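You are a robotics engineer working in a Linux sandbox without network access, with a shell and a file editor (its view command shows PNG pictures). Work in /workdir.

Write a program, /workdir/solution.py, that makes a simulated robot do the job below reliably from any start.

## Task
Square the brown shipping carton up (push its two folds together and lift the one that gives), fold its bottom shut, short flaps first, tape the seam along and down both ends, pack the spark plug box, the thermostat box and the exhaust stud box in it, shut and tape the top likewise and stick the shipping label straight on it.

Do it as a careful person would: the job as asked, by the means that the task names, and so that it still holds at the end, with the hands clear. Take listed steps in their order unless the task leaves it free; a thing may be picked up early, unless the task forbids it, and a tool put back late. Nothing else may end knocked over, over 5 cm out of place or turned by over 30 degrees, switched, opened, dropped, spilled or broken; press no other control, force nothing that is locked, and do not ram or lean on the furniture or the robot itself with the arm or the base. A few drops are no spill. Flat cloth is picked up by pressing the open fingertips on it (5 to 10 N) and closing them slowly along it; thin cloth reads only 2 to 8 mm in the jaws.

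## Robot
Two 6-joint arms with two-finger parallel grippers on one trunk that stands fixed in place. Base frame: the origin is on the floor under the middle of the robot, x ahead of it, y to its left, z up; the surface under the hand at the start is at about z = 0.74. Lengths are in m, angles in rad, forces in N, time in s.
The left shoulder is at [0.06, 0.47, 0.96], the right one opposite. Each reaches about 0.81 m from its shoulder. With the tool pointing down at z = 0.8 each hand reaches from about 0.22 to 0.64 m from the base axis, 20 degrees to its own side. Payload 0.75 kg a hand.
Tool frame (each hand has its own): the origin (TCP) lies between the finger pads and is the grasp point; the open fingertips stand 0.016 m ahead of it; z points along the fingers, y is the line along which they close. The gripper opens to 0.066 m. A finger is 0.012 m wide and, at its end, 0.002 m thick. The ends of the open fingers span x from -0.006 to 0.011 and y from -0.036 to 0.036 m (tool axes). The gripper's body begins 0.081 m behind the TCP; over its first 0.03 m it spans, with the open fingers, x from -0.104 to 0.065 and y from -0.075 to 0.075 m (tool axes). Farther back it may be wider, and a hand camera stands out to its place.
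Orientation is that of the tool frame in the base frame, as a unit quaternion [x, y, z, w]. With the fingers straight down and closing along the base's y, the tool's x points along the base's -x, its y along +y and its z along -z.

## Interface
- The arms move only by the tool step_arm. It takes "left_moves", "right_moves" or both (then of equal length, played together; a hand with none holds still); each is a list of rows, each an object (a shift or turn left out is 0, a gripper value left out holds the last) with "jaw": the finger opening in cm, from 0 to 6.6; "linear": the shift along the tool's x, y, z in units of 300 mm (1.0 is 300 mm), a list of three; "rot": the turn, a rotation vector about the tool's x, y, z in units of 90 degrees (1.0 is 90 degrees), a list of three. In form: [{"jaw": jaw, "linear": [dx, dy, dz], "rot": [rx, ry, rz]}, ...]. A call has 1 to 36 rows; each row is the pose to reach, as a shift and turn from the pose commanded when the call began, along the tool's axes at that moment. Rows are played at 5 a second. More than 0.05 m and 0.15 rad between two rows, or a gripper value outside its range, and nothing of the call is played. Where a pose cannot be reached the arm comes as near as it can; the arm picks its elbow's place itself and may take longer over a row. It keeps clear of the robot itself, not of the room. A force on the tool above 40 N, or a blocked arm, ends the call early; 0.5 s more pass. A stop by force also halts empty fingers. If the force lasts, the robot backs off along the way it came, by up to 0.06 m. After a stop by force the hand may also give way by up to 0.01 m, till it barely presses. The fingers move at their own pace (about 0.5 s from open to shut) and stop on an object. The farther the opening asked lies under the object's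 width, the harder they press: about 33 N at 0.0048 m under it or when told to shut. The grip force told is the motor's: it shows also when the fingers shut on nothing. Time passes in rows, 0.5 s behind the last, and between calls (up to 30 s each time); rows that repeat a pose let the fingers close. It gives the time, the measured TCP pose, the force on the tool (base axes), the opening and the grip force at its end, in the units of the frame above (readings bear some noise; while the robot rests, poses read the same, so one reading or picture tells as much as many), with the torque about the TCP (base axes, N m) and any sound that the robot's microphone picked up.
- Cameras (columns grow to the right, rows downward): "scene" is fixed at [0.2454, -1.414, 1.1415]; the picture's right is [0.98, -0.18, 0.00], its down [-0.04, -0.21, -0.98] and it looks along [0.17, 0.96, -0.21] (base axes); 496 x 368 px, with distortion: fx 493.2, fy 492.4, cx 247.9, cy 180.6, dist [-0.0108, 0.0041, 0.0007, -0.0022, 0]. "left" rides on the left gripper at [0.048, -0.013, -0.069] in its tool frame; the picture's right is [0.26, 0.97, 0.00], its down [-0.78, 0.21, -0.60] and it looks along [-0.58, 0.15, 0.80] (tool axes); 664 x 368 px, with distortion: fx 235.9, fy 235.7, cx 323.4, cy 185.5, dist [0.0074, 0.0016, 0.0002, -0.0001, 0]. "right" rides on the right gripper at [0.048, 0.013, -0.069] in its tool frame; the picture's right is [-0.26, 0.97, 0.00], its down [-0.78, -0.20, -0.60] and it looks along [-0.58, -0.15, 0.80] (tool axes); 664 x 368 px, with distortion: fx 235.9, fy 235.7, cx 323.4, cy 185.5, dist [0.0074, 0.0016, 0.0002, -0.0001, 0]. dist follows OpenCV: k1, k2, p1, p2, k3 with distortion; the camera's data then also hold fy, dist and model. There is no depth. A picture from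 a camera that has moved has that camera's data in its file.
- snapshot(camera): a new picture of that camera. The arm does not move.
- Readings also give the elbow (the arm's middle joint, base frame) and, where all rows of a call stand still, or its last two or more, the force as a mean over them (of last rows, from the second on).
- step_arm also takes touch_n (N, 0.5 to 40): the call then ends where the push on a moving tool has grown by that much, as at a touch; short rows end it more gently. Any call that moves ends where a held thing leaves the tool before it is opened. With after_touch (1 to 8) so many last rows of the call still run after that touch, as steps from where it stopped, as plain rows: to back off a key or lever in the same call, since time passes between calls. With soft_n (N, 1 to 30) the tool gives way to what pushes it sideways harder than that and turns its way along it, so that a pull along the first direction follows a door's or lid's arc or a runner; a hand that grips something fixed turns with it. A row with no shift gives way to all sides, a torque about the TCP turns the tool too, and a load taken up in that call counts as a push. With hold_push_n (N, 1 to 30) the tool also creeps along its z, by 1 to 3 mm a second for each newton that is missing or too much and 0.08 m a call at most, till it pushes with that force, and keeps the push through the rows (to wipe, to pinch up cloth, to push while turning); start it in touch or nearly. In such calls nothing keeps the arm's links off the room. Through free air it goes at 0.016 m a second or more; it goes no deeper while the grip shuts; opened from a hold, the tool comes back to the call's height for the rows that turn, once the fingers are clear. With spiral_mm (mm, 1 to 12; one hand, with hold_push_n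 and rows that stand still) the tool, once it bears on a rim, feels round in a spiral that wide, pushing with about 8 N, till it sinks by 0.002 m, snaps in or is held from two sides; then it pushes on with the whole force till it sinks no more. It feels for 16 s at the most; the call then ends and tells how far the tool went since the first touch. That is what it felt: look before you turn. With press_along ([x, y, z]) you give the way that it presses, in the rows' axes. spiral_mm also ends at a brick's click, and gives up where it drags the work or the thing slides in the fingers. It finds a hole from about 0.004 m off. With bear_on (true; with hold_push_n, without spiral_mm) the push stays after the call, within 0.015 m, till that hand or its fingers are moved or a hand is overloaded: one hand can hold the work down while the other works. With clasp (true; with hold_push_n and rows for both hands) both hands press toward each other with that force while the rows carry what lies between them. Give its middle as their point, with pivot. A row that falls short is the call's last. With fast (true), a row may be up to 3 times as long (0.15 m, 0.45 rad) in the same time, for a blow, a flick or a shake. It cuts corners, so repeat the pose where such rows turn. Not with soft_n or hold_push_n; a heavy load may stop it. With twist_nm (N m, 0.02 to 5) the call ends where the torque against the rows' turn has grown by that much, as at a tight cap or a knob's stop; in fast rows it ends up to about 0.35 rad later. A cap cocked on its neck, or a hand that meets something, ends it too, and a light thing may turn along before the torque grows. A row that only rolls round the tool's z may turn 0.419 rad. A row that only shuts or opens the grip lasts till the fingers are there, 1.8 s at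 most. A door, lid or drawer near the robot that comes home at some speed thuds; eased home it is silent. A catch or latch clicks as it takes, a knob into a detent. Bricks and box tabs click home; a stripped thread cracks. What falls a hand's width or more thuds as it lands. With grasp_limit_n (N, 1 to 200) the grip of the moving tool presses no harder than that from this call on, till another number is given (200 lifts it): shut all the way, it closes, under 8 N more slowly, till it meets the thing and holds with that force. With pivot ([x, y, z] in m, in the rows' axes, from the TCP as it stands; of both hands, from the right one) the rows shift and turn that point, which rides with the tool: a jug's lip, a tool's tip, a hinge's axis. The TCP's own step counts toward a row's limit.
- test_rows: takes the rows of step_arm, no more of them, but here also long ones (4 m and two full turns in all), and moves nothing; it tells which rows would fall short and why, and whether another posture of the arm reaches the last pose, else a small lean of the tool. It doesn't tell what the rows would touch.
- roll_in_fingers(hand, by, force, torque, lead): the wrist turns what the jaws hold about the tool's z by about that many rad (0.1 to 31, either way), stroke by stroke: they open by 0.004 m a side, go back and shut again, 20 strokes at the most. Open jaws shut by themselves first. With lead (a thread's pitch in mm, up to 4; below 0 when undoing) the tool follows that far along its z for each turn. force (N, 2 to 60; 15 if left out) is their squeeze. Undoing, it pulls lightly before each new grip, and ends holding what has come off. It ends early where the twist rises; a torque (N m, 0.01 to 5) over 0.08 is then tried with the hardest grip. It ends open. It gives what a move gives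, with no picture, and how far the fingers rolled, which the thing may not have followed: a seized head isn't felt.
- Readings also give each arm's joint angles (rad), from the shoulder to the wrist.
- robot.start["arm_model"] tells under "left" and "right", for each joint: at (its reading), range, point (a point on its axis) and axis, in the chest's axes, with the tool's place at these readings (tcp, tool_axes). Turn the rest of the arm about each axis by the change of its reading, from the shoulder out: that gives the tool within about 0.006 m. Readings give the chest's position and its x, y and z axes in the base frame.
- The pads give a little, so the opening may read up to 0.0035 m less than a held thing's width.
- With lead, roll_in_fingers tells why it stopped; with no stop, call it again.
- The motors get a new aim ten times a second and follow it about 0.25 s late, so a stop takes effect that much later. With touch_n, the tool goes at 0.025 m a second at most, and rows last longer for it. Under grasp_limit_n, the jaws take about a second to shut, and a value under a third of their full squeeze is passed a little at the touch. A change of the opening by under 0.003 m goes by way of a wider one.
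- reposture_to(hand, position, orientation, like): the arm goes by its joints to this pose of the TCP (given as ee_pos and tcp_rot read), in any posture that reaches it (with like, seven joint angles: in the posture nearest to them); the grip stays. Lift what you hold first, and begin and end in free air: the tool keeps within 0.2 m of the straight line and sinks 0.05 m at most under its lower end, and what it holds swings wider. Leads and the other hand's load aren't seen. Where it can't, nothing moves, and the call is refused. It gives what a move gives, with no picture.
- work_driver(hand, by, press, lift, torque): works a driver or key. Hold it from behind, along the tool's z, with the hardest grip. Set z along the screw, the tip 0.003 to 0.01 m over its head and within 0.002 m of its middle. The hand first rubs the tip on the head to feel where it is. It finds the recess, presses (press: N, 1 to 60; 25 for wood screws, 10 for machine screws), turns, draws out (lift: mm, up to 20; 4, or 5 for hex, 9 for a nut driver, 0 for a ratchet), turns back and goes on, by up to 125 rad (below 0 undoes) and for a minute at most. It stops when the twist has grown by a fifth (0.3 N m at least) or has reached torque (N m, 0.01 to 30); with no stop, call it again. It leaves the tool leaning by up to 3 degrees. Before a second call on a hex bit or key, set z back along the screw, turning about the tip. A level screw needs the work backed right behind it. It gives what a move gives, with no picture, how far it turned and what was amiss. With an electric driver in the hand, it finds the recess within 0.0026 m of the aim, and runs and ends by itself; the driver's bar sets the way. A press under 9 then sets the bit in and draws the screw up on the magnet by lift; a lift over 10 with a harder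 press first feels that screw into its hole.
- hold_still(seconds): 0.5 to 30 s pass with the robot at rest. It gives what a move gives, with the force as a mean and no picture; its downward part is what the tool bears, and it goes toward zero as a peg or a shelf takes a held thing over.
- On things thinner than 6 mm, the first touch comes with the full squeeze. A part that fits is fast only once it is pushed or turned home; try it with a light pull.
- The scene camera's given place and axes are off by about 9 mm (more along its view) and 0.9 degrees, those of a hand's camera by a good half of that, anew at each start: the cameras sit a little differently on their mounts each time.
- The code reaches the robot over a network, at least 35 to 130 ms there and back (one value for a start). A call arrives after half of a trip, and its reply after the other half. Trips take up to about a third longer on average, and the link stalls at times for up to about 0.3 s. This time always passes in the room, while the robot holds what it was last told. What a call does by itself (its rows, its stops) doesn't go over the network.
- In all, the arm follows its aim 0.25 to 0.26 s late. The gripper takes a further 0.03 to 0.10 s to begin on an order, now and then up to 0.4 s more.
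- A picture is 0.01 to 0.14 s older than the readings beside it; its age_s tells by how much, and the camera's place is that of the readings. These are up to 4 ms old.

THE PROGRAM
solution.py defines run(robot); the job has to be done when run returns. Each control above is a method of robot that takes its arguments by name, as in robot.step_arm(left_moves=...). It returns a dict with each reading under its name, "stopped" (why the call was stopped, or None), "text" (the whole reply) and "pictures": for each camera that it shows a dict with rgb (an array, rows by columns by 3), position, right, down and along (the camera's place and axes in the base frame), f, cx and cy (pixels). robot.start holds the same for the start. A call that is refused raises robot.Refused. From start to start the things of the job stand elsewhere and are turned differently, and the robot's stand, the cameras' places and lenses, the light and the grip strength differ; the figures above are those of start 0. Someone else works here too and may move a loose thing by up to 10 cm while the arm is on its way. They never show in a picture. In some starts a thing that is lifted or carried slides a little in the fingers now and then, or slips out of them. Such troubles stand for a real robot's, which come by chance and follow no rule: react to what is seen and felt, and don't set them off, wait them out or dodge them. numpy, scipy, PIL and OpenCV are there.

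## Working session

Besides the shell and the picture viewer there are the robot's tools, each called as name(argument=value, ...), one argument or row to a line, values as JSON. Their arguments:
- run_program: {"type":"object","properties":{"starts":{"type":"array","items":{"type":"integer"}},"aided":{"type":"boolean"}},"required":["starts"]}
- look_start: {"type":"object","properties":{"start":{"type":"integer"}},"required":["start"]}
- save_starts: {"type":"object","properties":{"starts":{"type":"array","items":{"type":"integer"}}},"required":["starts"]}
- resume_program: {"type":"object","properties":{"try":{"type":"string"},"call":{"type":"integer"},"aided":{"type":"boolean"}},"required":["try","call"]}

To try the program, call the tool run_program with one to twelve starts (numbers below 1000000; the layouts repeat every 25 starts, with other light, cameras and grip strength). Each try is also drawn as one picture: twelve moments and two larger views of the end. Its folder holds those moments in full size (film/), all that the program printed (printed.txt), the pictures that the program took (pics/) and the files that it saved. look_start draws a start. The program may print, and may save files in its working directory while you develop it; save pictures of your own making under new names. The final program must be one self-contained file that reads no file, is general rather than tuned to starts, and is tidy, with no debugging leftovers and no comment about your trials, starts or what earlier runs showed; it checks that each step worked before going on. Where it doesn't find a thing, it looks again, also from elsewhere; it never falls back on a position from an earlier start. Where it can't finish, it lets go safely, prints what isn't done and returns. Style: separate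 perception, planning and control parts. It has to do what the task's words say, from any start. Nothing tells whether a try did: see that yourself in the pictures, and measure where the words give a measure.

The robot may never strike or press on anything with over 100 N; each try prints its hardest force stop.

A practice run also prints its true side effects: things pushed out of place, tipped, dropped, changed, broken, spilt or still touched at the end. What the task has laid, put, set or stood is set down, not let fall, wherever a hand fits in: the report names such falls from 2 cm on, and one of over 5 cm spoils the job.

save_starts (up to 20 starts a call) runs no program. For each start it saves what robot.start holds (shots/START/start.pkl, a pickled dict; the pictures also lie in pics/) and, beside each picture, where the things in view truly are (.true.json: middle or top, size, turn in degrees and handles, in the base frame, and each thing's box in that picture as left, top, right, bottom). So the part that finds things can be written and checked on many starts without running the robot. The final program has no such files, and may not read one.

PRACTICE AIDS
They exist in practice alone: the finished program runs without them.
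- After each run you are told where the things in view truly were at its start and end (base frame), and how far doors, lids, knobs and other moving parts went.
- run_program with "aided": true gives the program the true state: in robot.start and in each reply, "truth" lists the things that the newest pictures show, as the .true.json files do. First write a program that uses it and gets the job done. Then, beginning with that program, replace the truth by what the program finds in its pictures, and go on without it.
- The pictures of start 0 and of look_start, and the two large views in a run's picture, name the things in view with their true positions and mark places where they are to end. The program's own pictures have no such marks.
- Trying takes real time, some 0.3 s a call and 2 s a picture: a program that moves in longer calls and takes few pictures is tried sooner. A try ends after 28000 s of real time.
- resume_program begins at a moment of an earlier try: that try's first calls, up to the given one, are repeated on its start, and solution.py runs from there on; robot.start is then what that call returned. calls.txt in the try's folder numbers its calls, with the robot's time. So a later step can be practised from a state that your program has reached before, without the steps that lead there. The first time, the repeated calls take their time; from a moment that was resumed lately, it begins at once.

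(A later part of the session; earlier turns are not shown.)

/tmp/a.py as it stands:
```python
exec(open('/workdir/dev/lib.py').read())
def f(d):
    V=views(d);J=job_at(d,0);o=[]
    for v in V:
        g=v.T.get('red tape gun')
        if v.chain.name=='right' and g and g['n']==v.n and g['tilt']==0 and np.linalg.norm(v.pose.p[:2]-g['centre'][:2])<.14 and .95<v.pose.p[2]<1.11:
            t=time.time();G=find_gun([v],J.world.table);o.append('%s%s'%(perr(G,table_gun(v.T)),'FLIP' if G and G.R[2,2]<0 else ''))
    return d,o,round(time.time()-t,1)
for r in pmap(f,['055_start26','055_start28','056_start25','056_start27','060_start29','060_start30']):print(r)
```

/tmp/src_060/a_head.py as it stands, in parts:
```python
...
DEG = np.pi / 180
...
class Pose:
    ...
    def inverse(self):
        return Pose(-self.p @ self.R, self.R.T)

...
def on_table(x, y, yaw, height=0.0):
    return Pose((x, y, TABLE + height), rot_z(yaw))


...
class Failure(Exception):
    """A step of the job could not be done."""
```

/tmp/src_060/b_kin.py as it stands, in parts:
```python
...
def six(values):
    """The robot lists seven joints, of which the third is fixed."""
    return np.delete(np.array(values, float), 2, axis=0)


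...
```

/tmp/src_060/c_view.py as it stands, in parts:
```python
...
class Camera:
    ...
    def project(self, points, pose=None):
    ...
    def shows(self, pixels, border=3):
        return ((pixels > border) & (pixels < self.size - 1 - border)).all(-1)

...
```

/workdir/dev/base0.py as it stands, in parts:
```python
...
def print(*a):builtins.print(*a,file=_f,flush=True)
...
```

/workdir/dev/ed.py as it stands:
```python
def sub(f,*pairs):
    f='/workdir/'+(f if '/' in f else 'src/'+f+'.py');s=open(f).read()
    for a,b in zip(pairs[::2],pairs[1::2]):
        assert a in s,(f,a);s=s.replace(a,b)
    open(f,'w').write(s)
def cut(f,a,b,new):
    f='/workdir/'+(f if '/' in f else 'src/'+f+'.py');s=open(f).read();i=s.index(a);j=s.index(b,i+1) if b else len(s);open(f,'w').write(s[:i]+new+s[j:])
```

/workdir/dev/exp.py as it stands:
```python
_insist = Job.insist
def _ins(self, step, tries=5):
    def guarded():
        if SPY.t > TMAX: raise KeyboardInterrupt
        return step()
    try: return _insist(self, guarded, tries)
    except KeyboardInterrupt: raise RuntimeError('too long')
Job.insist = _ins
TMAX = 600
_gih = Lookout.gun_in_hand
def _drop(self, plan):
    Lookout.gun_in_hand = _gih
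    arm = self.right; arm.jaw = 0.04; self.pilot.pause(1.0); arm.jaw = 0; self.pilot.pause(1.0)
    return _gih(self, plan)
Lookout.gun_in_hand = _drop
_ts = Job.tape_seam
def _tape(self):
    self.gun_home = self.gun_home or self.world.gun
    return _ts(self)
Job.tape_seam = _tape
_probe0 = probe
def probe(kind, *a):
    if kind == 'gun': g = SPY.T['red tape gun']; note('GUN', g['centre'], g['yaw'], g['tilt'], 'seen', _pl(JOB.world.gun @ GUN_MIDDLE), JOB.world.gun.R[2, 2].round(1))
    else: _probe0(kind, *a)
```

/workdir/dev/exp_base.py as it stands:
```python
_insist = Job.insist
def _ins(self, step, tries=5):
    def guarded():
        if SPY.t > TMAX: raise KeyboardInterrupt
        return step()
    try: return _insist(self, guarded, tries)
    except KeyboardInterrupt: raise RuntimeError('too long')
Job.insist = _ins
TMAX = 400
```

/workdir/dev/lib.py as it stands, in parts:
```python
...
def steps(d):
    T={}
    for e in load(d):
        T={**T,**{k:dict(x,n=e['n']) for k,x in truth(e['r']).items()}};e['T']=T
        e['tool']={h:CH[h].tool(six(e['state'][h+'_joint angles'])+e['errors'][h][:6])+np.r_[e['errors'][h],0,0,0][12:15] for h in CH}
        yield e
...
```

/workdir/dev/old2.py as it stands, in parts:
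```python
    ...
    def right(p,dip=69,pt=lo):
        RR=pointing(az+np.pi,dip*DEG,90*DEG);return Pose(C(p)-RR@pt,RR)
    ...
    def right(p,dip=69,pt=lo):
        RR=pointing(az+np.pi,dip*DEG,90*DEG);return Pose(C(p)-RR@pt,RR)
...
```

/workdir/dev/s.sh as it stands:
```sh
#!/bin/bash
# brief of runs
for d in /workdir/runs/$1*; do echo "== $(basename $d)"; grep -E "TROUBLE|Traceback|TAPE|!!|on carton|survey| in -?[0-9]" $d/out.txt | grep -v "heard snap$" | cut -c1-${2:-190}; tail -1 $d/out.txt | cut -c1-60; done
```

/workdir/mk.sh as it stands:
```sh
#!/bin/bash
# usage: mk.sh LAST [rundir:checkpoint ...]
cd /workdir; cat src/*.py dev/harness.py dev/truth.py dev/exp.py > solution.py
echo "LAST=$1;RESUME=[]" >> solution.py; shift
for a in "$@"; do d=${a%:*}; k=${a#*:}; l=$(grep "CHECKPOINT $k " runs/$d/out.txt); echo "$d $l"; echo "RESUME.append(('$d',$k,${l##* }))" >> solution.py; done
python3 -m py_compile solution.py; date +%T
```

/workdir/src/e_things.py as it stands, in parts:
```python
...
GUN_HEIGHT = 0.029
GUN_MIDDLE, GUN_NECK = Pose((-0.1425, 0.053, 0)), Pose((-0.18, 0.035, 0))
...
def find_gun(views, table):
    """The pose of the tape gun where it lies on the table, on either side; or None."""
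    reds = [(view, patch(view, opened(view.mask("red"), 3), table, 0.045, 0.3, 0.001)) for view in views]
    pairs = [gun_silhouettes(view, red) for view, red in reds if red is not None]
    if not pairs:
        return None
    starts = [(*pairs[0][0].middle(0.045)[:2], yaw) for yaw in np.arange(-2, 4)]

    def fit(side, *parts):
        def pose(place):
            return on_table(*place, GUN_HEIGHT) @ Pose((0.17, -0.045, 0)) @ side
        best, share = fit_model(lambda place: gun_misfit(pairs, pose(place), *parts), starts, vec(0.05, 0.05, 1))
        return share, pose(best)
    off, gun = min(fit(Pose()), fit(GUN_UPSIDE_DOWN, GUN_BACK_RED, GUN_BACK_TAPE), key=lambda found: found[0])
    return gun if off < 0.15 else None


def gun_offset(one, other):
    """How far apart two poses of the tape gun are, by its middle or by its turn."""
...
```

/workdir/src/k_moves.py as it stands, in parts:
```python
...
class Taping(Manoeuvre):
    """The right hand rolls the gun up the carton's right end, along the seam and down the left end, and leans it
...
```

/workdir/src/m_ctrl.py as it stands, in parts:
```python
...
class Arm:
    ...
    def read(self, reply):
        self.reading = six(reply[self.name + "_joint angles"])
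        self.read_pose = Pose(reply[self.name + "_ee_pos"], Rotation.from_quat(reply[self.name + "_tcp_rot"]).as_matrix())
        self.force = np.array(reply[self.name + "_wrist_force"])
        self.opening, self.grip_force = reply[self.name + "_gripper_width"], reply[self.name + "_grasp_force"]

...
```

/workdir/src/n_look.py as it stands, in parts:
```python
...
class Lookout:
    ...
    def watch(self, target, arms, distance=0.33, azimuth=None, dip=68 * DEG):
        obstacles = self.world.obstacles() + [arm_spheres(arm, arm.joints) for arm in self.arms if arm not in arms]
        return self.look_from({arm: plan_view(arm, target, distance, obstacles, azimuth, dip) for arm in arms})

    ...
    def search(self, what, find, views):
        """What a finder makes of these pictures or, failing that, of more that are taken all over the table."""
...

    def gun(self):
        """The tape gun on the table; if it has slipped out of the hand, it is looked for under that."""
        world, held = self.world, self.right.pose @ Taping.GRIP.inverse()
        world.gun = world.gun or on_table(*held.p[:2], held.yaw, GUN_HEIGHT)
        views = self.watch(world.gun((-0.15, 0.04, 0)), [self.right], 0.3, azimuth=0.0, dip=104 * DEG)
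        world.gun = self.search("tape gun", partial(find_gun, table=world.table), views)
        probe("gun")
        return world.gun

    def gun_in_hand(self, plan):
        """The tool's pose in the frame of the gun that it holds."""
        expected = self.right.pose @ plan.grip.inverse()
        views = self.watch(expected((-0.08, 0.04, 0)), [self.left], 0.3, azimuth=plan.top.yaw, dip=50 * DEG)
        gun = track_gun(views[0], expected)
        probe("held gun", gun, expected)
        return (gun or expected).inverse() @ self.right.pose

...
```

resume_program(
  try="056_start27",
  call=156,
  aided=true,
)

```text
start 27: the program ran to its end; ended at 624 s after 149 calls; force stops 0; side effects: none; picture: runs/065_start27/film.png
truly, at the start (base frame, m): brown shipping carton middle [0.416, -0.079, 0.742], turned -101.0 degrees; spark plug box middle [0.552, 0.275, 0.76], turned 171.0 degrees; brown shipping carton inside top [0.372, -0.07, 0.818], turned -101.0 degrees; thermostat box middle [0.351, 0.173, 0.76], turned 173.0 degrees; exhaust stud box middle [0.495, 0.115, 0.755], turned 145.0 degrees; shipping label middle [0.627, 0.085, 0.815], turned -66.0 degrees; brown shipping carton back bottom flap middle [0.299, -0.208, 0.751], turned to 0.0 degrees (shut 90.0, open 0.0); brown shipping carton front bottom flap middle [0.329, -0.061, 0.742], turned to 0.0 degrees (shut 90.0, open 0.0); brown shipping carton left bottom flap middle [0.34, -0.028, 0.748], turned to 0.0 degrees (shut 90.0, open 0.0); brown shipping carton back wall middle [0.387, -0.226, 0.751], turned to 178.0 degrees (shut 90.0, open 0.0); brown shipping carton left wall middle [0.423, -0.044, 0.748], turned to 2.0 degrees (shut 90.0, open 0.0); brown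 shipping carton back top flap middle [0.474, -0.243, 0.751], turned to 0.0 degrees (shut 90.0, open 0.0); brown shipping carton front top flap middle [0.503, -0.096, 0.742], turned to 0.0 degrees (shut 90.0, open 0.0); brown shipping carton left top flap middle [0.506, -0.061, 0.748], turned to 0.0 degrees (shut 90.0, open 0.0); label feeder middle [0.657, 0.099, 0.777], turned -66.0 degrees
truly, at the end (base frame, m): brown shipping carton middle [0.309, -0.211, 0.866], turned -59.0 degrees; spark plug box middle [0.552, 0.275, 0.76], turned 171.0 degrees; brown shipping carton inside top [0.375, -0.171, 0.911], turned -59.0 degrees; thermostat box middle [0.371, 0.376, 0.76], turned 179.0 degrees; exhaust stud box middle [0.504, 0.391, 0.755], turned 90.0 degrees; shipping label middle [0.627, 0.085, 0.815], turned -66.0 degrees; brown shipping carton left bottom flap middle [0.337, -0.111, 0.913], turned to 90.7 degrees (shut 90.0, open 0.0); brown shipping carton right bottom flap middle [0.415, -0.236, 0.912], turned to 91.5 degrees (shut 90.0, open 0.0); brown shipping carton left wall middle [0.319, -0.078, 0.866], turned to 87.5 degrees (shut 90.0, open 0.0); brown shipping carton right wall middle [0.434, -0.27, 0.866], turned to 87.5 degrees (shut 90.0, open 0.0); brown shipping carton front bottom flap middle [0.341, -0.191, 0.917], turned to 90.1 degrees (shut 90.0, open 0.0); brown shipping carton back bottom flap middle [0.411, -0.157, 0.917], turned to 90.3 degrees (shut 90.0, open 0.0); brown shipping carton left top flap middle [0.319, -0.078, 0.782], turned to 0.0 degrees (shut 90.0, open 0.0); brown shipping carton right top flap middle [0.433, -0.269, 0.782], turned to 1.0 degrees (shut 90.0, open 0.0); brown shipping carton back wall middle [0.444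, -0.137, 0.866], turned to 92.5 degrees (shut 90.0, open 0.0); brown shipping carton front top flap middle [0.309, -0.21, 0.778], turned to 0.5 degrees (shut 90.0, open 0.0)
truly, parts that move: brown shipping carton back bottom flap turns from 90 (shut) to 0 (open) degrees: 0 at the start, 0 to 90.4 on the way, 90.3 at the end; brown shipping carton front bottom flap turns from 90 (shut) to 0 (open) degrees: 0 at the start, 0 to 90.3 on the way, 90.1 at the end; brown shipping carton left bottom flap turns from 90 (shut) to 0 (open) degrees: 0 at the start, 0 to 90.9 on the way, 90.7 at the end; brown shipping carton back wall turns from 90 (shut) to 0 (open) degrees: 178 at the start, 91.9 to 178 on the way, 92.5 at the end; brown shipping carton left wall turns from 90 (shut) to 0 (open) degrees: 2 at the start, 2 to 88.1 on the way, 87.5 at the end; brown shipping carton back top flap turns from 90 (shut) to 0 (open) degrees: 0 at the start, 0 to 1.7 on the way, 0.5 at the end; brown shipping carton front top flap turns from 90 (shut) to 0 (open) degrees: 0 at the start, -0.4 to 0.6 on the way, 0.5 at the end; brown shipping carton left top flap turns from 90 (shut) to 0 (open) degrees: 0 at the start, 0 to 0 on the way, 0 at the end
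ok 5
```

```bash
cd /workdir; grep -v "roll\|band" runs/065*/out.txt | cut -c1-200
```

```text
[165 303s] clasped -0.002 (367,16,866 -75) t0 sk88 fl 52,91,51,91 l lag 2,-2,1 F -11,15,9 r lag -4,4,0 F -12,-14,7
[166 308s] borne (378,-173,868 -58) t1 sk88 fl 52,91,51,91 l lag 3,-2,3 F -8,17,6 r lag -4,4,0 F -17,-6,2
[172 315s] carton (377,-172,866 -58) t0 sk87 fl 52,91,51,91 err 2,2,0.2 sk 1 fl 0,-1,0,-1 mm 0.036
[174 319s] GUN [0.454, -0.536, 0.769] 10.0 0 seen (452,-538,769 9) 1.0
[188 348s] TROUBLE Blocked('the right hand has lost its hold') play:2187<pause:2218<_drop:3208<lay_strip:2827<tape_seam:2814<_tape:3214<guarded:3200
[198 365s] GUN [0.495, -0.517, 0.767] 138.0 176 seen (496,-520,767 139) -1.0
[214 428s] GUN [0.479, -0.534, 0.769] 10.0 0 seen (476,-534,769 11) 1.0
[217 433s] carton (364,-150,866 -58) t0 sk87 fl 52,91,50,91 err 2,1,0.4 sk 0 fl 0,-1,2,-1 mm 0.025
[224 447s] clasped -0.002 (366,-153,866 -57) t0 sk87 fl 52,91,50,91 l lag 2,-1,0 F -11,20,6 r lag -5,5,-4 F 24,-2,-5
[225 449s] borne (377,-173,866 -59) t0 sk87 fl 52,91,50,91 l lag 4,-1,2 F -11,18,6 r lag -2,5,0 F -15,-6,5
[231 457s] carton (377,-173,866 -59) t0 sk88 fl 52,91,50,91 err 3,2,0.2 sk 0 fl 1,-1,2,-1 mm 0.019
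[233 461s] GUN [0.479, -0.534, 0.769] 10.0 0 seen (477,-535,769 10) 1.0
[246 489s] held gun true 4,-4,-7 seen 3,0,-12
[251 497s] holding (377,-173,866 -59) t0 sk87 fl 90,91,90,91 l lag -2,7,-38 F 2,-5,20 r lag 0,-1,-3 F 6,3,-7
[274 541s] steady (376,-173,866 -59) t0 sk88 fl 90,92,90,91 l lag -5,7,-44 F -3,5,22 r lag -2,0,-12 F -3,-6,0
[287 579s] !! heard snap
[294 608s] gun down [-0 -0.003 0.001] (376,-174,866 -59) t0 sk88 fl 90,92,90,91 l lag 1,1,0 F 8,-1,2 r lag 0,3,0 F -9,2,6
[298 615s] GUN [0.47, -0.535, 0.769] 12.0 0 seen (470,-535,769 12) 1.0
[301 619s] carton (376,-174,866 -59) t0 sk88 fl 90,92,90,91 err 3,1,0.1 sk 0 fl 0,-1,0,-1 mm 0.018
[304 623s] TAPE [0.06 0.066]
[304 623s] DONE tape the seam of the bottom cpu 17 08:05:23
[305 624s] CHECKPOINT 5 624.5
```

```bash
cd /workdir; export OMP_NUM_THREADS=1; cat > /tmp/e.py <<'EOF'
exec(open('/workdir/dev/ed.py').read())
cut('n_look','    def gun(self):','    def gun_in_hand','''    def gun(self):
        """The tape gun, seen from straight above. If it has slipped out of the hand, it is first looked for under that."""
        world, held = self.world, self.right.pose @ Taping.GRIP.inverse()
        world.gun = world.gun or on_table(*held.p[:2], held.yaw, GUN_HEIGHT)
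        for _ in range(4):
            target = world.gun(GUN_MIDDLE.p)
            views = self.watch(target, [self.right], 0.3, azimuth=0.0, dip=104 * DEG)
            world.gun = self.search("tape gun", partial(find_gun, table=world.table), views)
            probe("gun")
            if np.linalg.norm(world.gun(GUN_MIDDLE.p) - target) < 0.06:
                return world.gun
        raise Failure("the tape gun is not seen well enough")

''')
sub('n_look','target = world.gun(GUN_MIDDLE.p)','target = world.gun((-0.15, 0.04, 0))')
sub('e_things','    return gun if off < 0.15 else None\n\n\ndef gun_offset','''    in_sight = any(view.shows(view.project(gun([GUN_NECK.p, GUN_MIDDLE.p]))).all() for view in views)
    return gun if off < 0.15 and in_sight else None


def gun_offset''')
EOF
python3 /tmp/e.py; python3 /tmp/a.py | cut -c1-150; timeout 500 python3 dev/dry1.py 6 7 8 9; cp dev/exp_base.py dev/exp.py; sed -i 's/^TMAX = .*/TMAX = 1500/' dev/exp.py dev/exp_base.py; ./mk.sh 14; cp -r src /tmp/src_066
```

```text
('055_start26', ['None', '-2,1,0.1', '-3,0,-0.2', '-4,1,-0.0', '-2,1,0.1', '-4,-1,-0.5', '-4,-1,-0.3', '-3,1,0.1', 'None'], 0.0)
('055_start28', ['None', 'None', '-2,-2,-0.5', '-3,-2,-0.5', '-4,-2,-0.4', '-3,-3,-0.7'], 0.5)
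('056_start25', ['None', '0,-1,-0.2', '-2,-1,-0.4', '0,2,0.3', '-2,-1,-0.2', '-1,-1,-0.3'], 0.5)
('056_start27', ['None', 'None', '0,2,0.5', '-4,-3,-0.7', '0,-3,-0.6', '-3,-3,-0.8', '-2,-2,-0.6', '-2,-1,-0.3', '-1,-2,-0.2', '-1,-1,-0.1', '0,-3,-0.
('060_start29', ['None', 'None', 'None', '-2,2,0.1', '-2,1,-0.2', '-3,1,-0.3', '-3,1,-0.3', '-3,-1,-0.8', '-2,0,-0.6', '-2,-1,-0.8', '-2,0,-0.8', '-2,
('060_start30', ['None', '13,207,29.3FLIP', '0,1,0.5', '-3,-3,-0.3', '0,-1,-0.1', '-3,-2,-0.2', '-1,-3,-0.6', '-3,-2,-0.5', '-3,-1,0.0', '0,0,0.1', '-
6: 994 calls 374 pics 95 hops 8 cpu 54 merit 0.3 335,-180,-96 360,0,-75 360,-170,-59 360,80,-90
7: 949 calls 359 pics 92 hops 4 cpu 39 merit 0.3 350,-180,-96 360,0,-75 360,-170,-59 360,-170,-59
8: 914 calls 341 pics 87 hops 4 cpu 33 merit 0.3 390,-160,-90 360,20,-75 360,-170,-59 360,-170,-59
9: 972 calls 360 pics 95 hops 0 cpu 39 merit 0.2 350,-180,-96 360,0,-75 380,-185,-62 380,-185,-62
08:08:06
```

run_program(
  starts=[31,32,33,34],
  aided=true,
)

```text
start 31: the program ran to its end; ended at 1165 s after 568 calls; force stops 2, the hardest at 52 N; side effects: none; picture: runs/066_start31/film.png
truly, at the start (base frame, m): brown shipping carton middle [0.439, -0.249, 0.742], turned -129.0 degrees; spark plug box middle [0.405, -0.044, 0.76], turned -76.0 degrees; brown shipping carton inside top [0.404, -0.221, 0.818], turned -129.0 degrees; thermostat box middle [0.449, 0.09, 0.76], turned -90.0 degrees; exhaust stud box middle [0.379, 0.2, 0.755], turned 91.0 degrees; shipping label middle [0.546, -0.047, 0.815], turned -70.0 degrees; brown shipping carton back wall middle [0.345, -0.366, 0.751], turned to 178.0 degrees (shut 90.0, open 0.0); brown shipping carton back top flap middle [0.414, -0.421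, 0.751], turned to 0.0 degrees (shut 90.0, open 0.0); brown shipping carton front top flap middle [0.508, -0.305, 0.742], turned to 0.0 degrees (shut 90.0, open 0.0); brown shipping carton back bottom flap middle [0.275, -0.31, 0.751], turned to 0.0 degrees (shut 90.0, open 0.0); brown shipping carton left wall middle [0.461, -0.222, 0.748], turned to 2.0 degrees (shut 90.0, open 0.0); brown shipping carton left top flap middle [0.527, -0.275, 0.748], turned to 0.0 degrees (shut 90.0, open 0.0); brown shipping carton right bottom flap middle [0.256, -0.34, 0.744], turned to -0.0 degrees (shut 90.0, open 0.0); brown shipping carton front bottom flap middle [0.369, -0.193, 0.742], turned to 0.0 degrees (shut 90.0, open 0.0); brown shipping carton left bottom flap middle [0.395, -0.168, 0.748], turned to 0.0 degrees (shut 90.0, open 0.0); label feeder middle [0.577, -0.036, 0.777], turned -70.0 degrees
truly, at the end (base frame, m): brown shipping carton middle [0.44, 0.083, 0.792], turned -89.0 degrees; shipping label middle [0.327, 0.05, 0.845], turned 8.0 degrees; brown shipping carton left top flap middle [0.363, 0.152, 0.839], turned to 90.6 degrees (shut 90.0, open 0.0); brown shipping carton left wall middle [0.361, 0.19, 0.792], turned to 87.4 degrees (shut 90.0, open 0.0); red tape gun middle [0.42, -0.635, 0.769], turned 11.0 degrees; brown shipping carton front top flap middle [0.402, 0.083, 0.843], turned to 90.2 degrees (shut 90.0, open 0.0); brown shipping carton back top flap middle [0.325, 0.075, 0.843], turned to 89.9 degrees (shut 90.0, open 0.0); brown shipping carton back wall middle [0.286, 0.074, 0.792], turned to 92.6 degrees (shut 90.0, open 0.0)
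truly, parts that move: brown shipping carton back wall turns from 90 (shut) to 0 (open) degrees: 178 at the start, 45 to 178 on the way, 92.6 at the end; brown shipping carton back top flap turns from 90 (shut) to 0 (open) degrees: 0 at the start, -103.8 to 90.3 on the way, 89.9 at the end; brown shipping carton front top flap turns from 90 (shut) to 0 (open) degrees: 0 at the start, -102.3 to 90.4 on the way, 90.2 at the end; brown shipping carton back bottom flap turns from 90 (shut) to 0 (open) degrees: 0 at the start, -8.8 to 90.4 on the way, 90 at the end; brown shipping carton left wall turns from 90 (shut) to 0 (open) degrees: 2 at the start, 2 to 135 on the way, 87.4 at the end; brown shipping carton left top flap turns from 90 (shut) to 0 (open) degrees: 0 at the start, 0 to 151.4 on the way, 90.6 at the end; brown shipping carton right bottom flap turns from 90 (shut) to 0 (open) degrees: -0 at the start, -0 to 150.6 on the way, 89.7 at the end; brown shipping carton front bottom flap turns from 90 (shut) to 0 (open) degrees: 0 at the start, -1.5 to 90.3 on the way, 90 at the end
ok 14

start 32: the program ran to its end; ended at 295 s after 169 calls; force stops 0; side effects: pc plugs is still touched; picture: runs/066_start32/film.png
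truly, at the start (base frame, m): brown shipping carton middle [0.382, -0.135, 0.742], turned -87.0 degrees; spark plug box middle [0.347, 0.096, 0.76], turned -70.0 degrees; brown shipping carton inside top [0.338, -0.138, 0.818], turned -87.0 degrees; thermostat box middle [0.418, 0.202, 0.76], turned 133.0 degrees; exhaust stud box middle [0.591, -0.047, 0.755], turned -95.0 degrees; shipping label middle [0.529, 0.14, 0.815], turned -89.0 degrees; brown shipping carton left bottom flap middle [0.295, -0.105, 0.748], turned to 0.0 degrees (shut 90.0, open 0.0); brown shipping carton left wall middle [0.38, -0.1, 0.748], turned to 2.0 degrees (shut 90.0, open 0.0); brown shipping carton front bottom flap middle [0.293, -0.14, 0.742], turned to 0.0 degrees (shut 90.0, open 0.0); brown shipping carton left top flap middle [0.465, -0.096, 0.748], turned to 0.0 degrees (shut 90.0, open 0.0); brown shipping carton front top flap middle [0.471, -0.131, 0.742], turned to 0.0 degrees (shut 90.0, open 0.0); brown shipping carton back bottom flap middle [0.301, -0.29, 0.751], turned to 0.0 degrees (shut 90.0, open 0.0); brown shipping carton back wall middle [0.39, -0.285, 0.751], turned to 178.0 degrees (shut 90.0, open 0.0); label feeder middle [0.562, 0.141, 0.777], turned -89.0 degrees; brown shipping carton back top flap middle [0.479, -0.28, 0.751], turned to 0.0 degrees (shut 90.0, open 0.0); leaflet middle [0.697, -0.307, 0.873], turned -91.0 degrees
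truly, at the end (base frame, m): brown shipping carton middle [0.382, -0.135, 0.742], turned -87.0 degrees; spark plug box middle [0.291, 0.385, 0.874], turned 91.0 degrees; brown shipping carton inside top [0.338, -0.138, 0.818], turned -87.0 degrees; thermostat box middle [0.418, 0.202, 0.76], turned 133.0 degrees; exhaust stud box middle [0.591, -0.047, 0.755], turned -95.0 degrees; shipping label middle [0.529, 0.14, 0.815], turned -89.0 degrees; red tape gun middle [0.404, -0.536, 0.769], turned 10.0 degrees; label feeder middle [0.562, 0.141, 0.777], turned -89.0 degrees; brown shipping carton back bottom flap middle [0.301, -0.29, 0.751], turned to 0.0 degrees (shut 90.0, open 0.0); brown shipping carton back wall middle [0.39, -0.285, 0.751], turned to 178.0 degrees (shut 90.0, open 0.0); brown shipping carton back top flap middle [0.479, -0.28, 0.751], turned to 0.0 degrees (shut 90.0, open 0.0)
truly, parts that move: brown shipping carton left bottom flap turns from 90 (shut) to 0 (open) degrees: 0 at the start, 0 to 0 on the way, 0 at the end; brown shipping carton left wall turns from 90 (shut) to 0 (open) degrees: 2 at the start, 2 to 2 on the way, 2 at the end; brown shipping carton front bottom flap turns from 90 (shut) to 0 (open) degrees: 0 at the start, 0 to 0 on the way, 0 at the end; brown shipping carton left top flap turns from 90 (shut) to 0 (open) degrees: 0 at the start, 0 to 0 on the way, 0 at the end; brown shipping carton front top flap turns from 90 (shut) to 0 (open) degrees: 0 at the start, 0 to 0 on the way, 0 at the end; brown shipping carton back bottom flap turns from 90 (shut) to 0 (open) degrees: 0 at the start, 0 to 0 on the way, 0 at the end; brown shipping carton back wall turns from 90 (shut) to 0 (open) degrees: 178 at the start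, 178 to 178 on the way, 178 at the end; brown shipping carton back top flap turns from 90 (shut) to 0 (open) degrees: 0 at the start, 0 to 0 on the way, 0 at the end
1 Blocked("row 4 (row 4: the arm would meet the robot's body; short by 0.004 m and 0.0 rad)"

start 33: the program ran to its end; ended at 975 s after 508 calls; force stops 0; side effects: none; picture: runs/066_start33/film.png
truly, at the start (base frame, m): brown shipping carton middle [0.348, -0.057, 0.742], turned -91.0 degrees; spark plug box middle [0.33, 0.169, 0.76], turned 22.0 degrees; brown shipping carton inside top [0.303, -0.057, 0.818], turned -91.0 degrees; thermostat box middle [0.449, 0.134, 0.76], turned -173.0 degrees; exhaust stud box middle [0.446, 0.298, 0.755], turned -9.0 degrees; shipping label middle [0.552, 0.213, 0.815], turned -60.0 degrees; brown shipping carton left wall middle [0.349, -0.022, 0.748], turned to 2.0 degrees (shut 90.0, open 0.0); brown shipping carton left top flap middle [0.433, -0.024, 0.748], turned to 0.0 degrees (shut 90.0, open 0.0); brown shipping carton front top flap middle [0.437, -0.059, 0.742], turned to 0.0 degrees (shut 90.0, open 0.0); brown shipping carton left bottom flap middle [0.264, -0.021, 0.748], turned to 0.0 degrees (shut 90.0, open 0.0); brown shipping carton front bottom flap middle [0.259, -0.056, 0.742], turned to 0.0 degrees (shut 90.0, open 0.0); brown shipping carton back wall middle [0.345, -0.207, 0.751], turned to 178.0 degrees (shut 90.0, open 0.0); brown shipping carton back top flap middle [0.434, -0.209, 0.751], turned to 0.0 degrees (shut 90.0, open 0.0); brown shipping carton back bottom flap middle [0.256, -0.206, 0.751], turned to 0.0 degrees (shut 90.0, open 0.0); label feeder middle [0.58, 0.229, 0.777],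 turned -60.0 degrees; leaflet middle [0.727, -0.262, 0.873], turned -87.0 degrees
truly, at the end (base frame, m): brown shipping carton middle [0.429, -0.151, 0.792], turned -59.0 degrees; shipping label middle [0.335, -0.21, 0.845], turned -148.0 degrees; brown shipping carton right top flap middle [0.402, -0.257, 0.839], turned to 90.5 degrees (shut 90.0, open 0.0); brown shipping carton back top flap middle [0.334, -0.216, 0.843], turned to 90.1 degrees (shut 90.0, open 0.0); brown shipping carton right wall middle [0.423, -0.289, 0.792], turned to 87.4 degrees (shut 90.0, open 0.0); red tape gun middle [0.415, -0.489, 0.769], turned 10.0 degrees; brown shipping carton back wall middle [0.301, -0.236, 0.792], turned to 92.6 degrees (shut 90.0, open 0.0); brown shipping carton front top flap middle [0.396, -0.171, 0.843], turned to 90.2 degrees (shut 90.0, open 0.0); brown shipping carton left top flap middle [0.328, -0.13, 0.839], turned to 90.0 degrees (shut 90.0, open 0.0); brown shipping carton left wall middle [0.307, -0.098, 0.792], turned to 87.4 degrees (shut 90.0, open 0.0); label feeder middle [0.58, 0.229, 0.777], turned -60.0 degrees
truly, parts that move: brown shipping carton left wall turns from 90 (shut) to 0 (open) degrees: 2 at the start, 2 to 131.9 on the way, 87.4 at the end; brown shipping carton left top flap turns from 90 (shut) to 0 (open) degrees: 0 at the start, 0 to 150.1 on the way, 90 at the end; brown shipping carton front top flap turns from 90 (shut) to 0 (open) degrees: 0 at the start, -103.4 to 90.4 on the way, 90.2 at the end; brown shipping carton left bottom flap turns from 90 (shut) to 0 (open) degrees: 0 at the start, 0 to 150.5 on the way, 89.7 at the end; brown shipping carton front bottom flap turns from 90 (shut) to 0 (open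) degrees: 0 at the start, -1.7 to 90.3 on the way, 90 at the end; brown shipping carton back wall turns from 90 (shut) to 0 (open) degrees: 178 at the start, 48.1 to 178 on the way, 92.6 at the end; brown shipping carton back top flap turns from 90 (shut) to 0 (open) degrees: 0 at the start, -100.8 to 90.3 on the way, 90.1 at the end; brown shipping carton back bottom flap turns from 90 (shut) to 0 (open) degrees: 0 at the start, -14.3 to 90.4 on the way, 90 at the end
ok 14

start 34: the program ran to its end; ended at 1013 s after 527 calls; force stops 0; side effects: none; picture: runs/066_start34/film.png
truly, at the start (base frame, m): brown shipping carton middle [0.449, -0.11, 0.742], turned -104.0 degrees; spark plug box middle [0.405, 0.102, 0.76], turned 18.0 degrees; brown shipping carton inside top [0.405, -0.099, 0.818], turned -104.0 degrees; thermostat box middle [0.402, 0.28, 0.76], turned 118.0 degrees; exhaust stud box middle [0.497, 0.11, 0.755], turned 32.0 degrees; shipping label middle [0.667, 0.119, 0.815], turned -90.0 degrees; brown shipping carton front bottom flap middle [0.363, -0.089, 0.742], turned to 0.0 degrees (shut 90.0, open 0.0); brown shipping carton left bottom flap middle [0.375, -0.055, 0.748], turned to 0.0 degrees (shut 90.0, open 0.0); brown shipping carton back bottom flap middle [0.325, -0.234, 0.751], turned to 0.0 degrees (shut 90.0, open 0.0); brown shipping carton left wall middle [0.457, -0.076, 0.748], turned to 2.0 degrees (shut 90.0, open 0.0); brown shipping carton back wall middle [0.412, -0.256, 0.751], turned to 178.0 degrees (shut 90.0, open 0.0); brown shipping carton right bottom flap middle [0.321, -0.269, 0.744], turned to -0.0 degrees (shut 90.0, open 0.0); brown shipping carton left top flap middle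 [0.54, -0.097, 0.748], turned to 0.0 degrees (shut 90.0, open 0.0); brown shipping carton front top flap middle [0.535, -0.132, 0.742], turned to 0.0 degrees (shut 90.0, open 0.0); brown shipping carton back top flap middle [0.498, -0.278, 0.751], turned to 0.0 degrees (shut 90.0, open 0.0)
truly, at the end (base frame, m): brown shipping carton middle [0.434, -0.137, 0.792], turned -58.0 degrees; shipping label middle [0.337, -0.2, 0.845], turned -147.0 degrees; brown shipping carton right top flap middle [0.409, -0.244, 0.839], turned to 89.9 degrees (shut 90.0, open 0.0); brown shipping carton back top flap middle [0.34, -0.204, 0.843], turned to 89.9 degrees (shut 90.0, open 0.0); brown shipping carton right wall middle [0.431, -0.275, 0.792], turned to 87.4 degrees (shut 90.0, open 0.0); brown shipping carton back wall middle [0.308, -0.225, 0.792], turned to 92.6 degrees (shut 90.0, open 0.0); red tape gun middle [0.467, -0.487, 0.769], turned 11.0 degrees; brown shipping carton front top flap middle [0.402, -0.157, 0.843], turned to 90.2 degrees (shut 90.0, open 0.0); brown shipping carton left top flap middle [0.333, -0.118, 0.839], turned to 90.4 degrees (shut 90.0, open 0.0); brown shipping carton left wall middle [0.311, -0.087, 0.792], turned to 87.4 degrees (shut 90.0, open 0.0)
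truly, parts that move: brown shipping carton front bottom flap turns from 90 (shut) to 0 (open) degrees: 0 at the start, -1.5 to 90.4 on the way, 90 at the end; brown shipping carton left bottom flap turns from 90 (shut) to 0 (open) degrees: 0 at the start, 0 to 150.2 on the way, 89.7 at the end; brown shipping carton back bottom flap turns from 90 (shut) to 0 (open) degrees: 0 at the start, -13.5 to 90.4 on the way, 90 at the end; brown shipping carton left wall turns from 90 (shut) to 0 (open) degrees: 2 at the start, 2 to 131.6 on the way, 87.4 at the end; brown shipping carton back wall turns from 90 (shut) to 0 (open) degrees: 178 at the start, 48.4 to 178 on the way, 92.6 at the end; brown shipping carton right bottom flap turns from 90 (shut) to 0 (open) degrees: -0 at the start, -0 to 150.3 on the way, 89.7 at the end; brown shipping carton left top flap turns from 90 (shut) to 0 (open) degrees: 0 at the start, 0 to 150.4 on the way, 90.4 at the end; brown shipping carton front top flap turns from 90 (shut) to 0 (open) degrees: 0 at the start, -103.6 to 90.3 on the way, 90.2 at the end
ok 14
```

```bash
cd /workdir; dev/s.sh 066
```

```text
== 066_start31
[43 77s] survey flat (392,-307,746 -129) 0,1,-0.3 gun 0,4,0.5 feeder -11,29,-0.6 1,1,-0.6 2,2,-0.0 0,3,-0.6 st (335,-160,740 -96) (360,0,740 -75) (360,-170,740 -59)
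[115 234s] !! stopped in row 7 (right hand) the force on the tool passed its limit at 51 N (the readings are from after the stop); the commanded pose is n
[116 235s] !! stopped in row 2 (right hand) the force on the tool passed its limit at 52 N (the readings are from after the stop); the commanded pose is n
[157 314s] !! stopped in row 5 (left hand) the held thing left the tool; the commanded pose is now the measured one
[160 326s] TROUBLE Blocked('the left hand has lost its hold') play:2188<move:2192<stand_up:2686<guarded:3205
[303 633s] TAPE [0.063 0.066]
[347 724s] spark (330,-15,767 13) tilt 0 err None in 1,-34,-26
[369 762s] exhau (403,-36,762 -78) tilt 0 err None in 39,32,-31
[389 793s] therm (389,24,766 -77) tilt 5 err None in -23,33,-27
[461 930s] !! heard rip, snap, rip
[467 945s] !! heard snap, rip
[472 956s] !! heard snap, rip
[517 1063s] TAPE [0.072 0.072]
[566 1160s] label (327,50,845 98) tilt 0 err -2,2,0.7 on carton 28,-37,-1 7
[567 1161s] CHECKPOINT 14 1161.1
== 066_start32
[37 70s] survey flat (386,-210,747 -87) 0,-2,-0.3 gun -2,-2,-0.5 feeder -1,-1,0.7 1,-1,0.1 0,0,0.5 3,-3,0.2 st (350,-200,740 -96) (360,0,740 -75) (360,-200,740 -62)
[52 114s] !! left hand out of reach, approached as far as the arm can row 3 (row 3: the arm would meet the robot's body; short by 0.004 m and 0.0 rad)
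[52 114s] TROUBLE Blocked("row 3 (row 3: the arm would meet the robot's body; short by 0.004 m and 0.0 rad)" play:2188<move:2192<set_down:2599<clear_table:2574<place_flat_carton:2613<square_
[72 151s] !! left hand out of reach, approached as far as the arm can row 4 (row 4: the arm would meet the robot's body; short by 0.005 m and 0.0 rad)
[72 151s] TROUBLE Blocked("row 4 (row 4: the arm would meet the robot's body; short by 0.005 m and 0.0 rad)" play:2188<move:2192<set_down:2599<clear_table:2574<place_flat_carton:2613<square_
[98 193s] !! left hand out of reach, approached as far as the arm can row 3 (row 3: the arm would meet the robot's body; short by 0.003 m and 0.0 rad)
[98 193s] TROUBLE Blocked("row 3 (row 3: the arm would meet the robot's body; short by 0.003 m and 0.0 rad)" play:2188<move:2192<set_down:2599<clear_table:2574<place_flat_carton:2613<square_
[132 241s] !! left hand out of reach, approached as far as the arm can row 1 (row 1: the arm would meet the robot's body; short by 0.006 m and 0.0 rad)
[132 241s] TROUBLE Blocked("row 1 (row 1: the arm would meet the robot's body; short by 0.006 m and 0.0 rad)" play:2188<move:2192<set_down:2599<clear_table:2574<place_flat_carton:2613<square
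[164 291s] !! left hand out of reach, approached as far as the arm can row 4 (row 4: the arm would meet the robot's body; short by 0.004 m and 0.0 rad)
[164 291s] TROUBLE Blocked("row 4 (row 4: the arm would meet the robot's body; short by 0.004 m and 0.0 rad)" play:2188<move:2192<set_down:2599<clear_table:2574<place_flat_carton:2613<square
[166 295s] Traceback play:2188<move:2192<set_down:2599<clear_table:2574<place_flat_carton:2613<square_up:2637<guarded:3205<insist:2522<_ins:3206 Blocked("row 4 (row 4: the arm would meet the
[166 295s] Traceback play:2188<move:2192<set_down:2599<clear
== 066_start33
[33 61s] survey flat (347,-132,746 -91) 2,-1,0.4 gun -2,0,0.5 feeder 1,2,0.3 3,0,0.3 1,1,0.7 4,2,-2.2 st (390,-160,740 -90) (360,20,740 -75) (360,-185,740 -59)
[119 225s] !! stopped in row 5 (left hand) the held thing left the tool; the commanded pose is now the measured one
[248 479s] TAPE [0.066 0.063]
[297 568s] spark (338,14,767 -163) tilt 0 err None in 0,-36,-26
[317 600s] exhau (410,-4,762 107) tilt 0 err None in 38,28,-31
[338 630s] therm (392,54,766 106) tilt 5 err None in -22,27,-27
[453 848s] !! heard rip, snap
[474 900s] TAPE [0.072 0.072]
[506 968s] label (335,-210,845 -58) tilt 0 err 1,-2,1.0 on carton -1,-34,-1 1
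[507 969s] CHECKPOINT 14 968.9
== 066_start34
[33 56s] survey flat (430,-183,747 -104) -1,-2,-0.0 gun -1,-1,0.1 feeder -3,-1,0.4 -1,-2,0.9 0,-2,0.1 1,-1,-0.4 st (390,-180,740 -90) (375,0,740 -67) (360,-170,740 -59)
[133 248s] !! stopped in row 5 (left hand) the held thing left the tool; the commanded pose is now the measured one
[263 503s] TAPE [0.066 0.063]
[313 593s] spark (342,-15,767 -156) tilt 0 err None in -3,-37,-26
[338 626s] exhau (417,-27,762 -66) tilt 0 err None in 38,27,-31
[359 662s] therm (395,31,766 -65) tilt 5 err None in -24,30,-27
[480 921s] !! stopped in row 31 (right hand) the force on the tool changed by as much as was asked; the commanded pose now lies on the row's line, as far a
[490 936s] TAPE [0.072 0.072]
[525 1006s] label (337,-200,845 -57) tilt 0 err 0,-3,2.2 on carton -2,-39,-1 1
[526 1007s] CHECKPOINT 14 1006.9
```

```bash
cd /workdir; export OMP_NUM_THREADS=1; cat src/j_grasp.py; sed -n 171,250p src/l_layout.py; cat > /tmp/a.py <<'EOF'
exec(open('/workdir/dev/lib.py').read())
for e in steps('066_start32'):
    if 46<e['n']<60:
        s=e['state'];T=e['tool']['left'];print(e['n'],e['kind'],T.p,'z',T.R[:,2].round(2),'x',T.R[:,0].round(2),np.round(six(s['left_joint angles'])/DEG),[v[:60] for k,v in e['r'].items() if 'reach' in k])
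EOF
python3 /tmp/a.py; grep -h "robot's body" runs/*/out.txt | grep '!!' | wc -l;  grep -l "robot's body" runs/*/out.txt
```

```text
# =============================================================================
# Planning: taking and setting down the goods
# =============================================================================

GRIP_DEPTH, HOVER = 0.02, 0.055
# Where the goods go, in the order of packing: along and across the carton, and their turn.
PACKING = {"spark plug box": (0, -0.038, 90 * DEG), "exhaust stud box": (0.041, 0.031, 0),
           "thermostat box": (-0.025, 0.032, 0)}


def room(arm, poses, obstacles, jaw=JAW_OPEN, least_ease=-5 * DEG):
    """The arm's smallest gap to the obstacles at these tool poses; -1 if it cannot take them with ease."""
    ease, bend = arm.chain.best_bend(poses, arm.bend)
    if ease < least_ease:
        return -1.0
    return min(arm_spheres(arm, arm.chain.solve(pose, bend), jaw).gaps(obstacles).min() for pose in poses)


class Grasp:
    """A way to take a box across its x axis. The tool may tilt and shift along the box, and may meet it
    askew or leaning, in which case the closing jaws turn the box their way."""

    def __init__(self, arm, box, half_turn, tilt, shift, askew, lean):
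        self.arm, self.box, self.tilt, self.way = arm, box, tilt, (half_turn, tilt, shift, askew, lean)
        point = vec(0, shift * box.size[1], max(0, box.size[2] / 2 - GRIP_DEPTH))
        R = pointing(np.pi / 2 + half_turn, np.pi / 2 - tilt)
        self.hold = tips_at(point, R)
        self.pose = box.pose @ tips_at(point - 0.009 * np.tan(lean) * EX, rot_z(askew) @ rot_y(lean) @ R)

    def adapted(self, box):
        """The same grasp on the box as it is seen now, or None if that is not about where it was."""
        turn = wrap(box.pose.yaw - self.box.pose.yaw, np.pi)
        if (box.size != self.box.size).any() or max(np.linalg.norm(box.pose.p - self.box.pose.p), 0.08 * abs(turn)) > 0.014:
            return None
        return Grasp(self.arm, Block(Pose(box.pose.p, rot_z(turn) @ self.box.pose.R), box.size), *self.way)


def grasps(arms, box, obstacles, plain=False):
    """The grasps that the arms have room for, plainest first."""
    tilts = vec(0, 10, -10, 20, -20, 27, -27, 34, -34, 42, -42, 50, -50) * DEG
    ways = (product(tilts[:5], [0], [0], [0]) if plain else
            product(tilts, (0, 0.25, -0.25), vec(0, 12, -12, 25, -25) * DEG, vec(0, 10, -10, 20, -20) * DEG))
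    for tilt, shift, askew, lean in sorted(ways, key=lambda way: np.abs(way) @ (1, 2, 2, 3)):
        width = box.size[0] / np.cos(askew) / np.cos(lean) + 0.012 * abs(askew) + 0.018 * abs(lean)
        for arm, half_turn in product(arms, (0, np.pi)) if width < JAW_OPEN - 0.0059 else ():
            grasp = Grasp(arm, box, half_turn, tilt, shift, askew, lean)
            if room(arm, [grasp.pose + HOVER * EZ, grasp.pose], obstacles) > 0.007:
                yield grasp


def plan_packing(arms, box, name, carton, obstacles):
    """The grasp and the tool's pose in the carton that leave the hand most room, or None."""
    along, across, turn = PACKING[name]
    options, panels = [], carton.panels()
    for grasp in grasps(arms, box, obstacles, plain=True):
        for half_turn in (0, np.pi):
            foot = carton.pose @ Pose((along, across, -SHORT_CREASE), rot_z(turn + half_turn))
            for lean in np.arange(-20, 21, 5) * DEG:
                low_edge = Pose(EX * np.sign(lean) * box.size[0] / 2)
                pose = foot @ low_edge @ Pose(R=rot_y(lean)) @ Pose(EZ * box.size[2] / 2 - low_edge.p) @ grasp.hold
                gap = room(grasp.arm, [pose + 0.1 * EZ, pose + 0.05 * EZ, pose], panels, box.size[0] + 0.008)
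                if gap > -0.002:
                    options.append((min(gap, 0.015) - 0.03 * abs(lean) - 0.005 * abs(grasp.tilt), grasp, pose))
    return max(options, key=lambda option: option[0])[1:] if options else None

def plan_labelling_station(arms, world):
    """Where the carton is or, if it is in the way there, a place to which it can be carried."""
    carton, here = world.carton, station_of(world.carton)

    def work(station):
        if station is not here:
            yield carrying(arms, carton, station)
        yield from plan_labelling(arms, carton.moved(station).resting(), world.feeder @ LABEL.pose)
    places = stations(world.table, vec(*here.p[:2], here.yaw), (0.31, 0.36), (-0.27, -0.2, 0.0, 0.08), (-60, -90))
    options = [(0, partial(work, here))] + [(0.7 + 0.3 * cost, partial(work, station)) for cost, station in places]
    first = choose(options, ROBOT_STAND, "labelling")[0]
    return station_of(first.cartons[-1]) if first.cartons else here


def parking_places(box, table, reserved, others, side):
    """Places for a box, clear of the reserved Spheres and of other things; the roomy ones to this side come first."""
    places = []
    for x, y, yaw in product(np.arange(0.22, 0.62, 0.015), np.arange(-0.1, 0.52, 0.015), np.arange(0, 180, 30) * DEG):
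        if table.distance(vec(x, y, TABLE)) > 0 or reserved.distance(vec(x, y, TABLE + 0.02)) < 0.03:
            continue
        place = standing((x, y, yaw), box.size)
        if table.distance(Block(on_table(x, y, yaw), (box.size + 0.02) * (1, 1, 0)).corners).max() < 1e-6:
            spare = reserved.gaps([place])[0]
            apart = min(min(other.distance(place.edges).min(), place.distance(other.edges).min()) for other in others)
            if spare > 0.015 and apart > 0.014:
                places.append((2 * min(spare, 0.04) + min(apart, 0.035) + 0.25 * side * y - 0.1 * x, place))
    return [place for _, place in sorted(places, key=lambda entry: -entry[0])]


def plan_parking(arms, name, world, reserved, carton):
    """A grasp and a place for a box that is in the way or cannot be packed from where it is, or None.
    Where the left hand cannot bring it straight to a good place, it is first brought within easy reach."""
    box, left = world.goods[name], arms[:1]
    obstacles = world.obstacles(box)
    others = [other for other in world.fixtures + list(world.goods.values()) if isinstance(other, Block) and other is not box]

    def packable(goal):
        return plan_packing(left, goal, name, carton, others + [TABLE_TOP] + carton.panels())

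    def handy(goal):
        return any(grasps(left, goal, obstacles, plain=True))
    panels = Spheres(*(panel.spheres.rows for panel in world.carton.panels()))
    for arm, keep_clear, suits in [(arms[0], reserved, packable)] + [(arm, panels, handy) for arm in arms if not handy(box)]:
        holds = list(islice(grasps([arm], box, obstacles), 4))
        places = parking_places(box, world.table, keep_clear, others, arm.chain.side) if holds else []
        for place in places[:600:2] + places[600::5]:
            for grasp, half_turn in product(holds, (0, np.pi)):
                goal = Block(place.pose @ Pose(R=rot_z(half_turn)), box.size)
                pose = goal.pose @ grasp.hold
                if room(arm, [pose + HOVER * EZ, pose], obstacles) > 0.007:
                    if suits(goal):
                        return grasp, goal
                    break
    return None


def plan_clearing(arms, world, manoeuvres, station):
    """The next box to move, as its name, grasp and new place, or None when all are well placed."""
    carton = upright_carton(station, False).folded(0, Splaying.REST)
    rows = np.vstack([manoeuvre.volume.rows for manoeuvre in manoeuvres])
    reserved, misplaced = Spheres(rows[rows[:, 2] - rows[:, 3] < TABLE + 0.075]), []
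    spare = {name: reserved.gaps([box])[0] for name, box in world.goods.items()}
    for name, box in world.goods.items():
        plan = spare[name] > 0.006 and plan_packing(arms[:1], box, name, carton, world.obstacles(box, carton))
        if plan:
            reserved = Spheres(reserved.rows, hand_spheres(JAW_OPEN).at(plan[0].pose).rows)
        else:
            misplaced.append(name)
    for name in sorted(misplaced, key=lambda name: np.linalg.norm(world.goods[name].pose.p - arms[0].chain.shoulder)):
        plan = plan_parking(arms, name, world, reserved, carton)
        if plan:
            return name, *plan
    if misplaced:
        raise Failure(f"there is no way to put the {misplaced[0]} aside")
    return None
47 step_arm [0.3446 0.0946 0.7752] z [-0.  0. -1.] x [0.94 0.34 0.  ] [  54.   37.   91.   -1.   48. -107.] []
48 step_arm [0.342  0.0951 0.8222] z [-0.01  0.01 -1.  ] x [ 0.94  0.34 -0.  ] [  55.   32.   89.   -1.   55. -107.] []
49 step_arm [0.2592 0.3915 0.8286] z [-0.01 -0.01 -1.  ] x [ 1.    0.   -0.01] [  23.   -8.  150.    0.   35. -159.] []
50 step_arm [0.2623 0.3944 0.832 ] z [-0.   -0.01 -1.  ] x [ 1.  0. -0.] [  22.   -8.  149.   -0.   35. -160.] []
51 step_arm [0.2634 0.3952 0.8223] z [ 0.01 -0.01 -1.  ] x [ 1.   -0.    0.01] [  22.   -6.  150.   -1.   32. -159.] []
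52 step_arm [0.2615 0.3949 0.8022] z [ 0. -0. -1.] x [ 1. -0.  0.] [  22.   -2.  151.   -1.   27. -159.] ["row 3 (row 3: the arm would meet the robot's body; short by "]
53 step_arm [0.2615 0.3967 0.8763] z [ 0.  0. -1.] x [1. 0. 0.] [  22.  -17.  146.   -1.   48. -159.] []
54 step_arm [0.262  0.3965 0.8769] z [ 0.  0. -1.] x [1. 0. 0.] [  22.  -17.  146.   -1.   48. -159.] []
55 step_arm [0.3465 0.0979 0.8348] z [ 0.01  0.02 -1.  ] x [0.94 0.34 0.02] [  54.   31.   89.   -2.   56. -106.] []
56 step_arm [0.3449 0.0936 0.8324] z [ 0.01  0.   -1.  ] x [0.94 0.34 0.01] [  55.   31.   89.   -1.   55. -107.] []
57 step_arm [0.3436 0.0961 0.8222] z [ 0.  0. -1.] x [0.94 0.34 0.01] [  54.   32.   91.   -1.   54. -107.] []
58 step_arm [0.3437 0.0947 0.7968] z [ 0.  0. -1.] x [0.94 0.34 0.  ] [  54.   35.   91.   -1.   51. -107.] []
59 step_arm [0.3443 0.0939 0.7757] z [ 0.  0. -1.] x [0.94 0.34 0.  ] [  54.   37.   91.   -1.   48. -106.] []
5
runs/066_start32/out.txt
```

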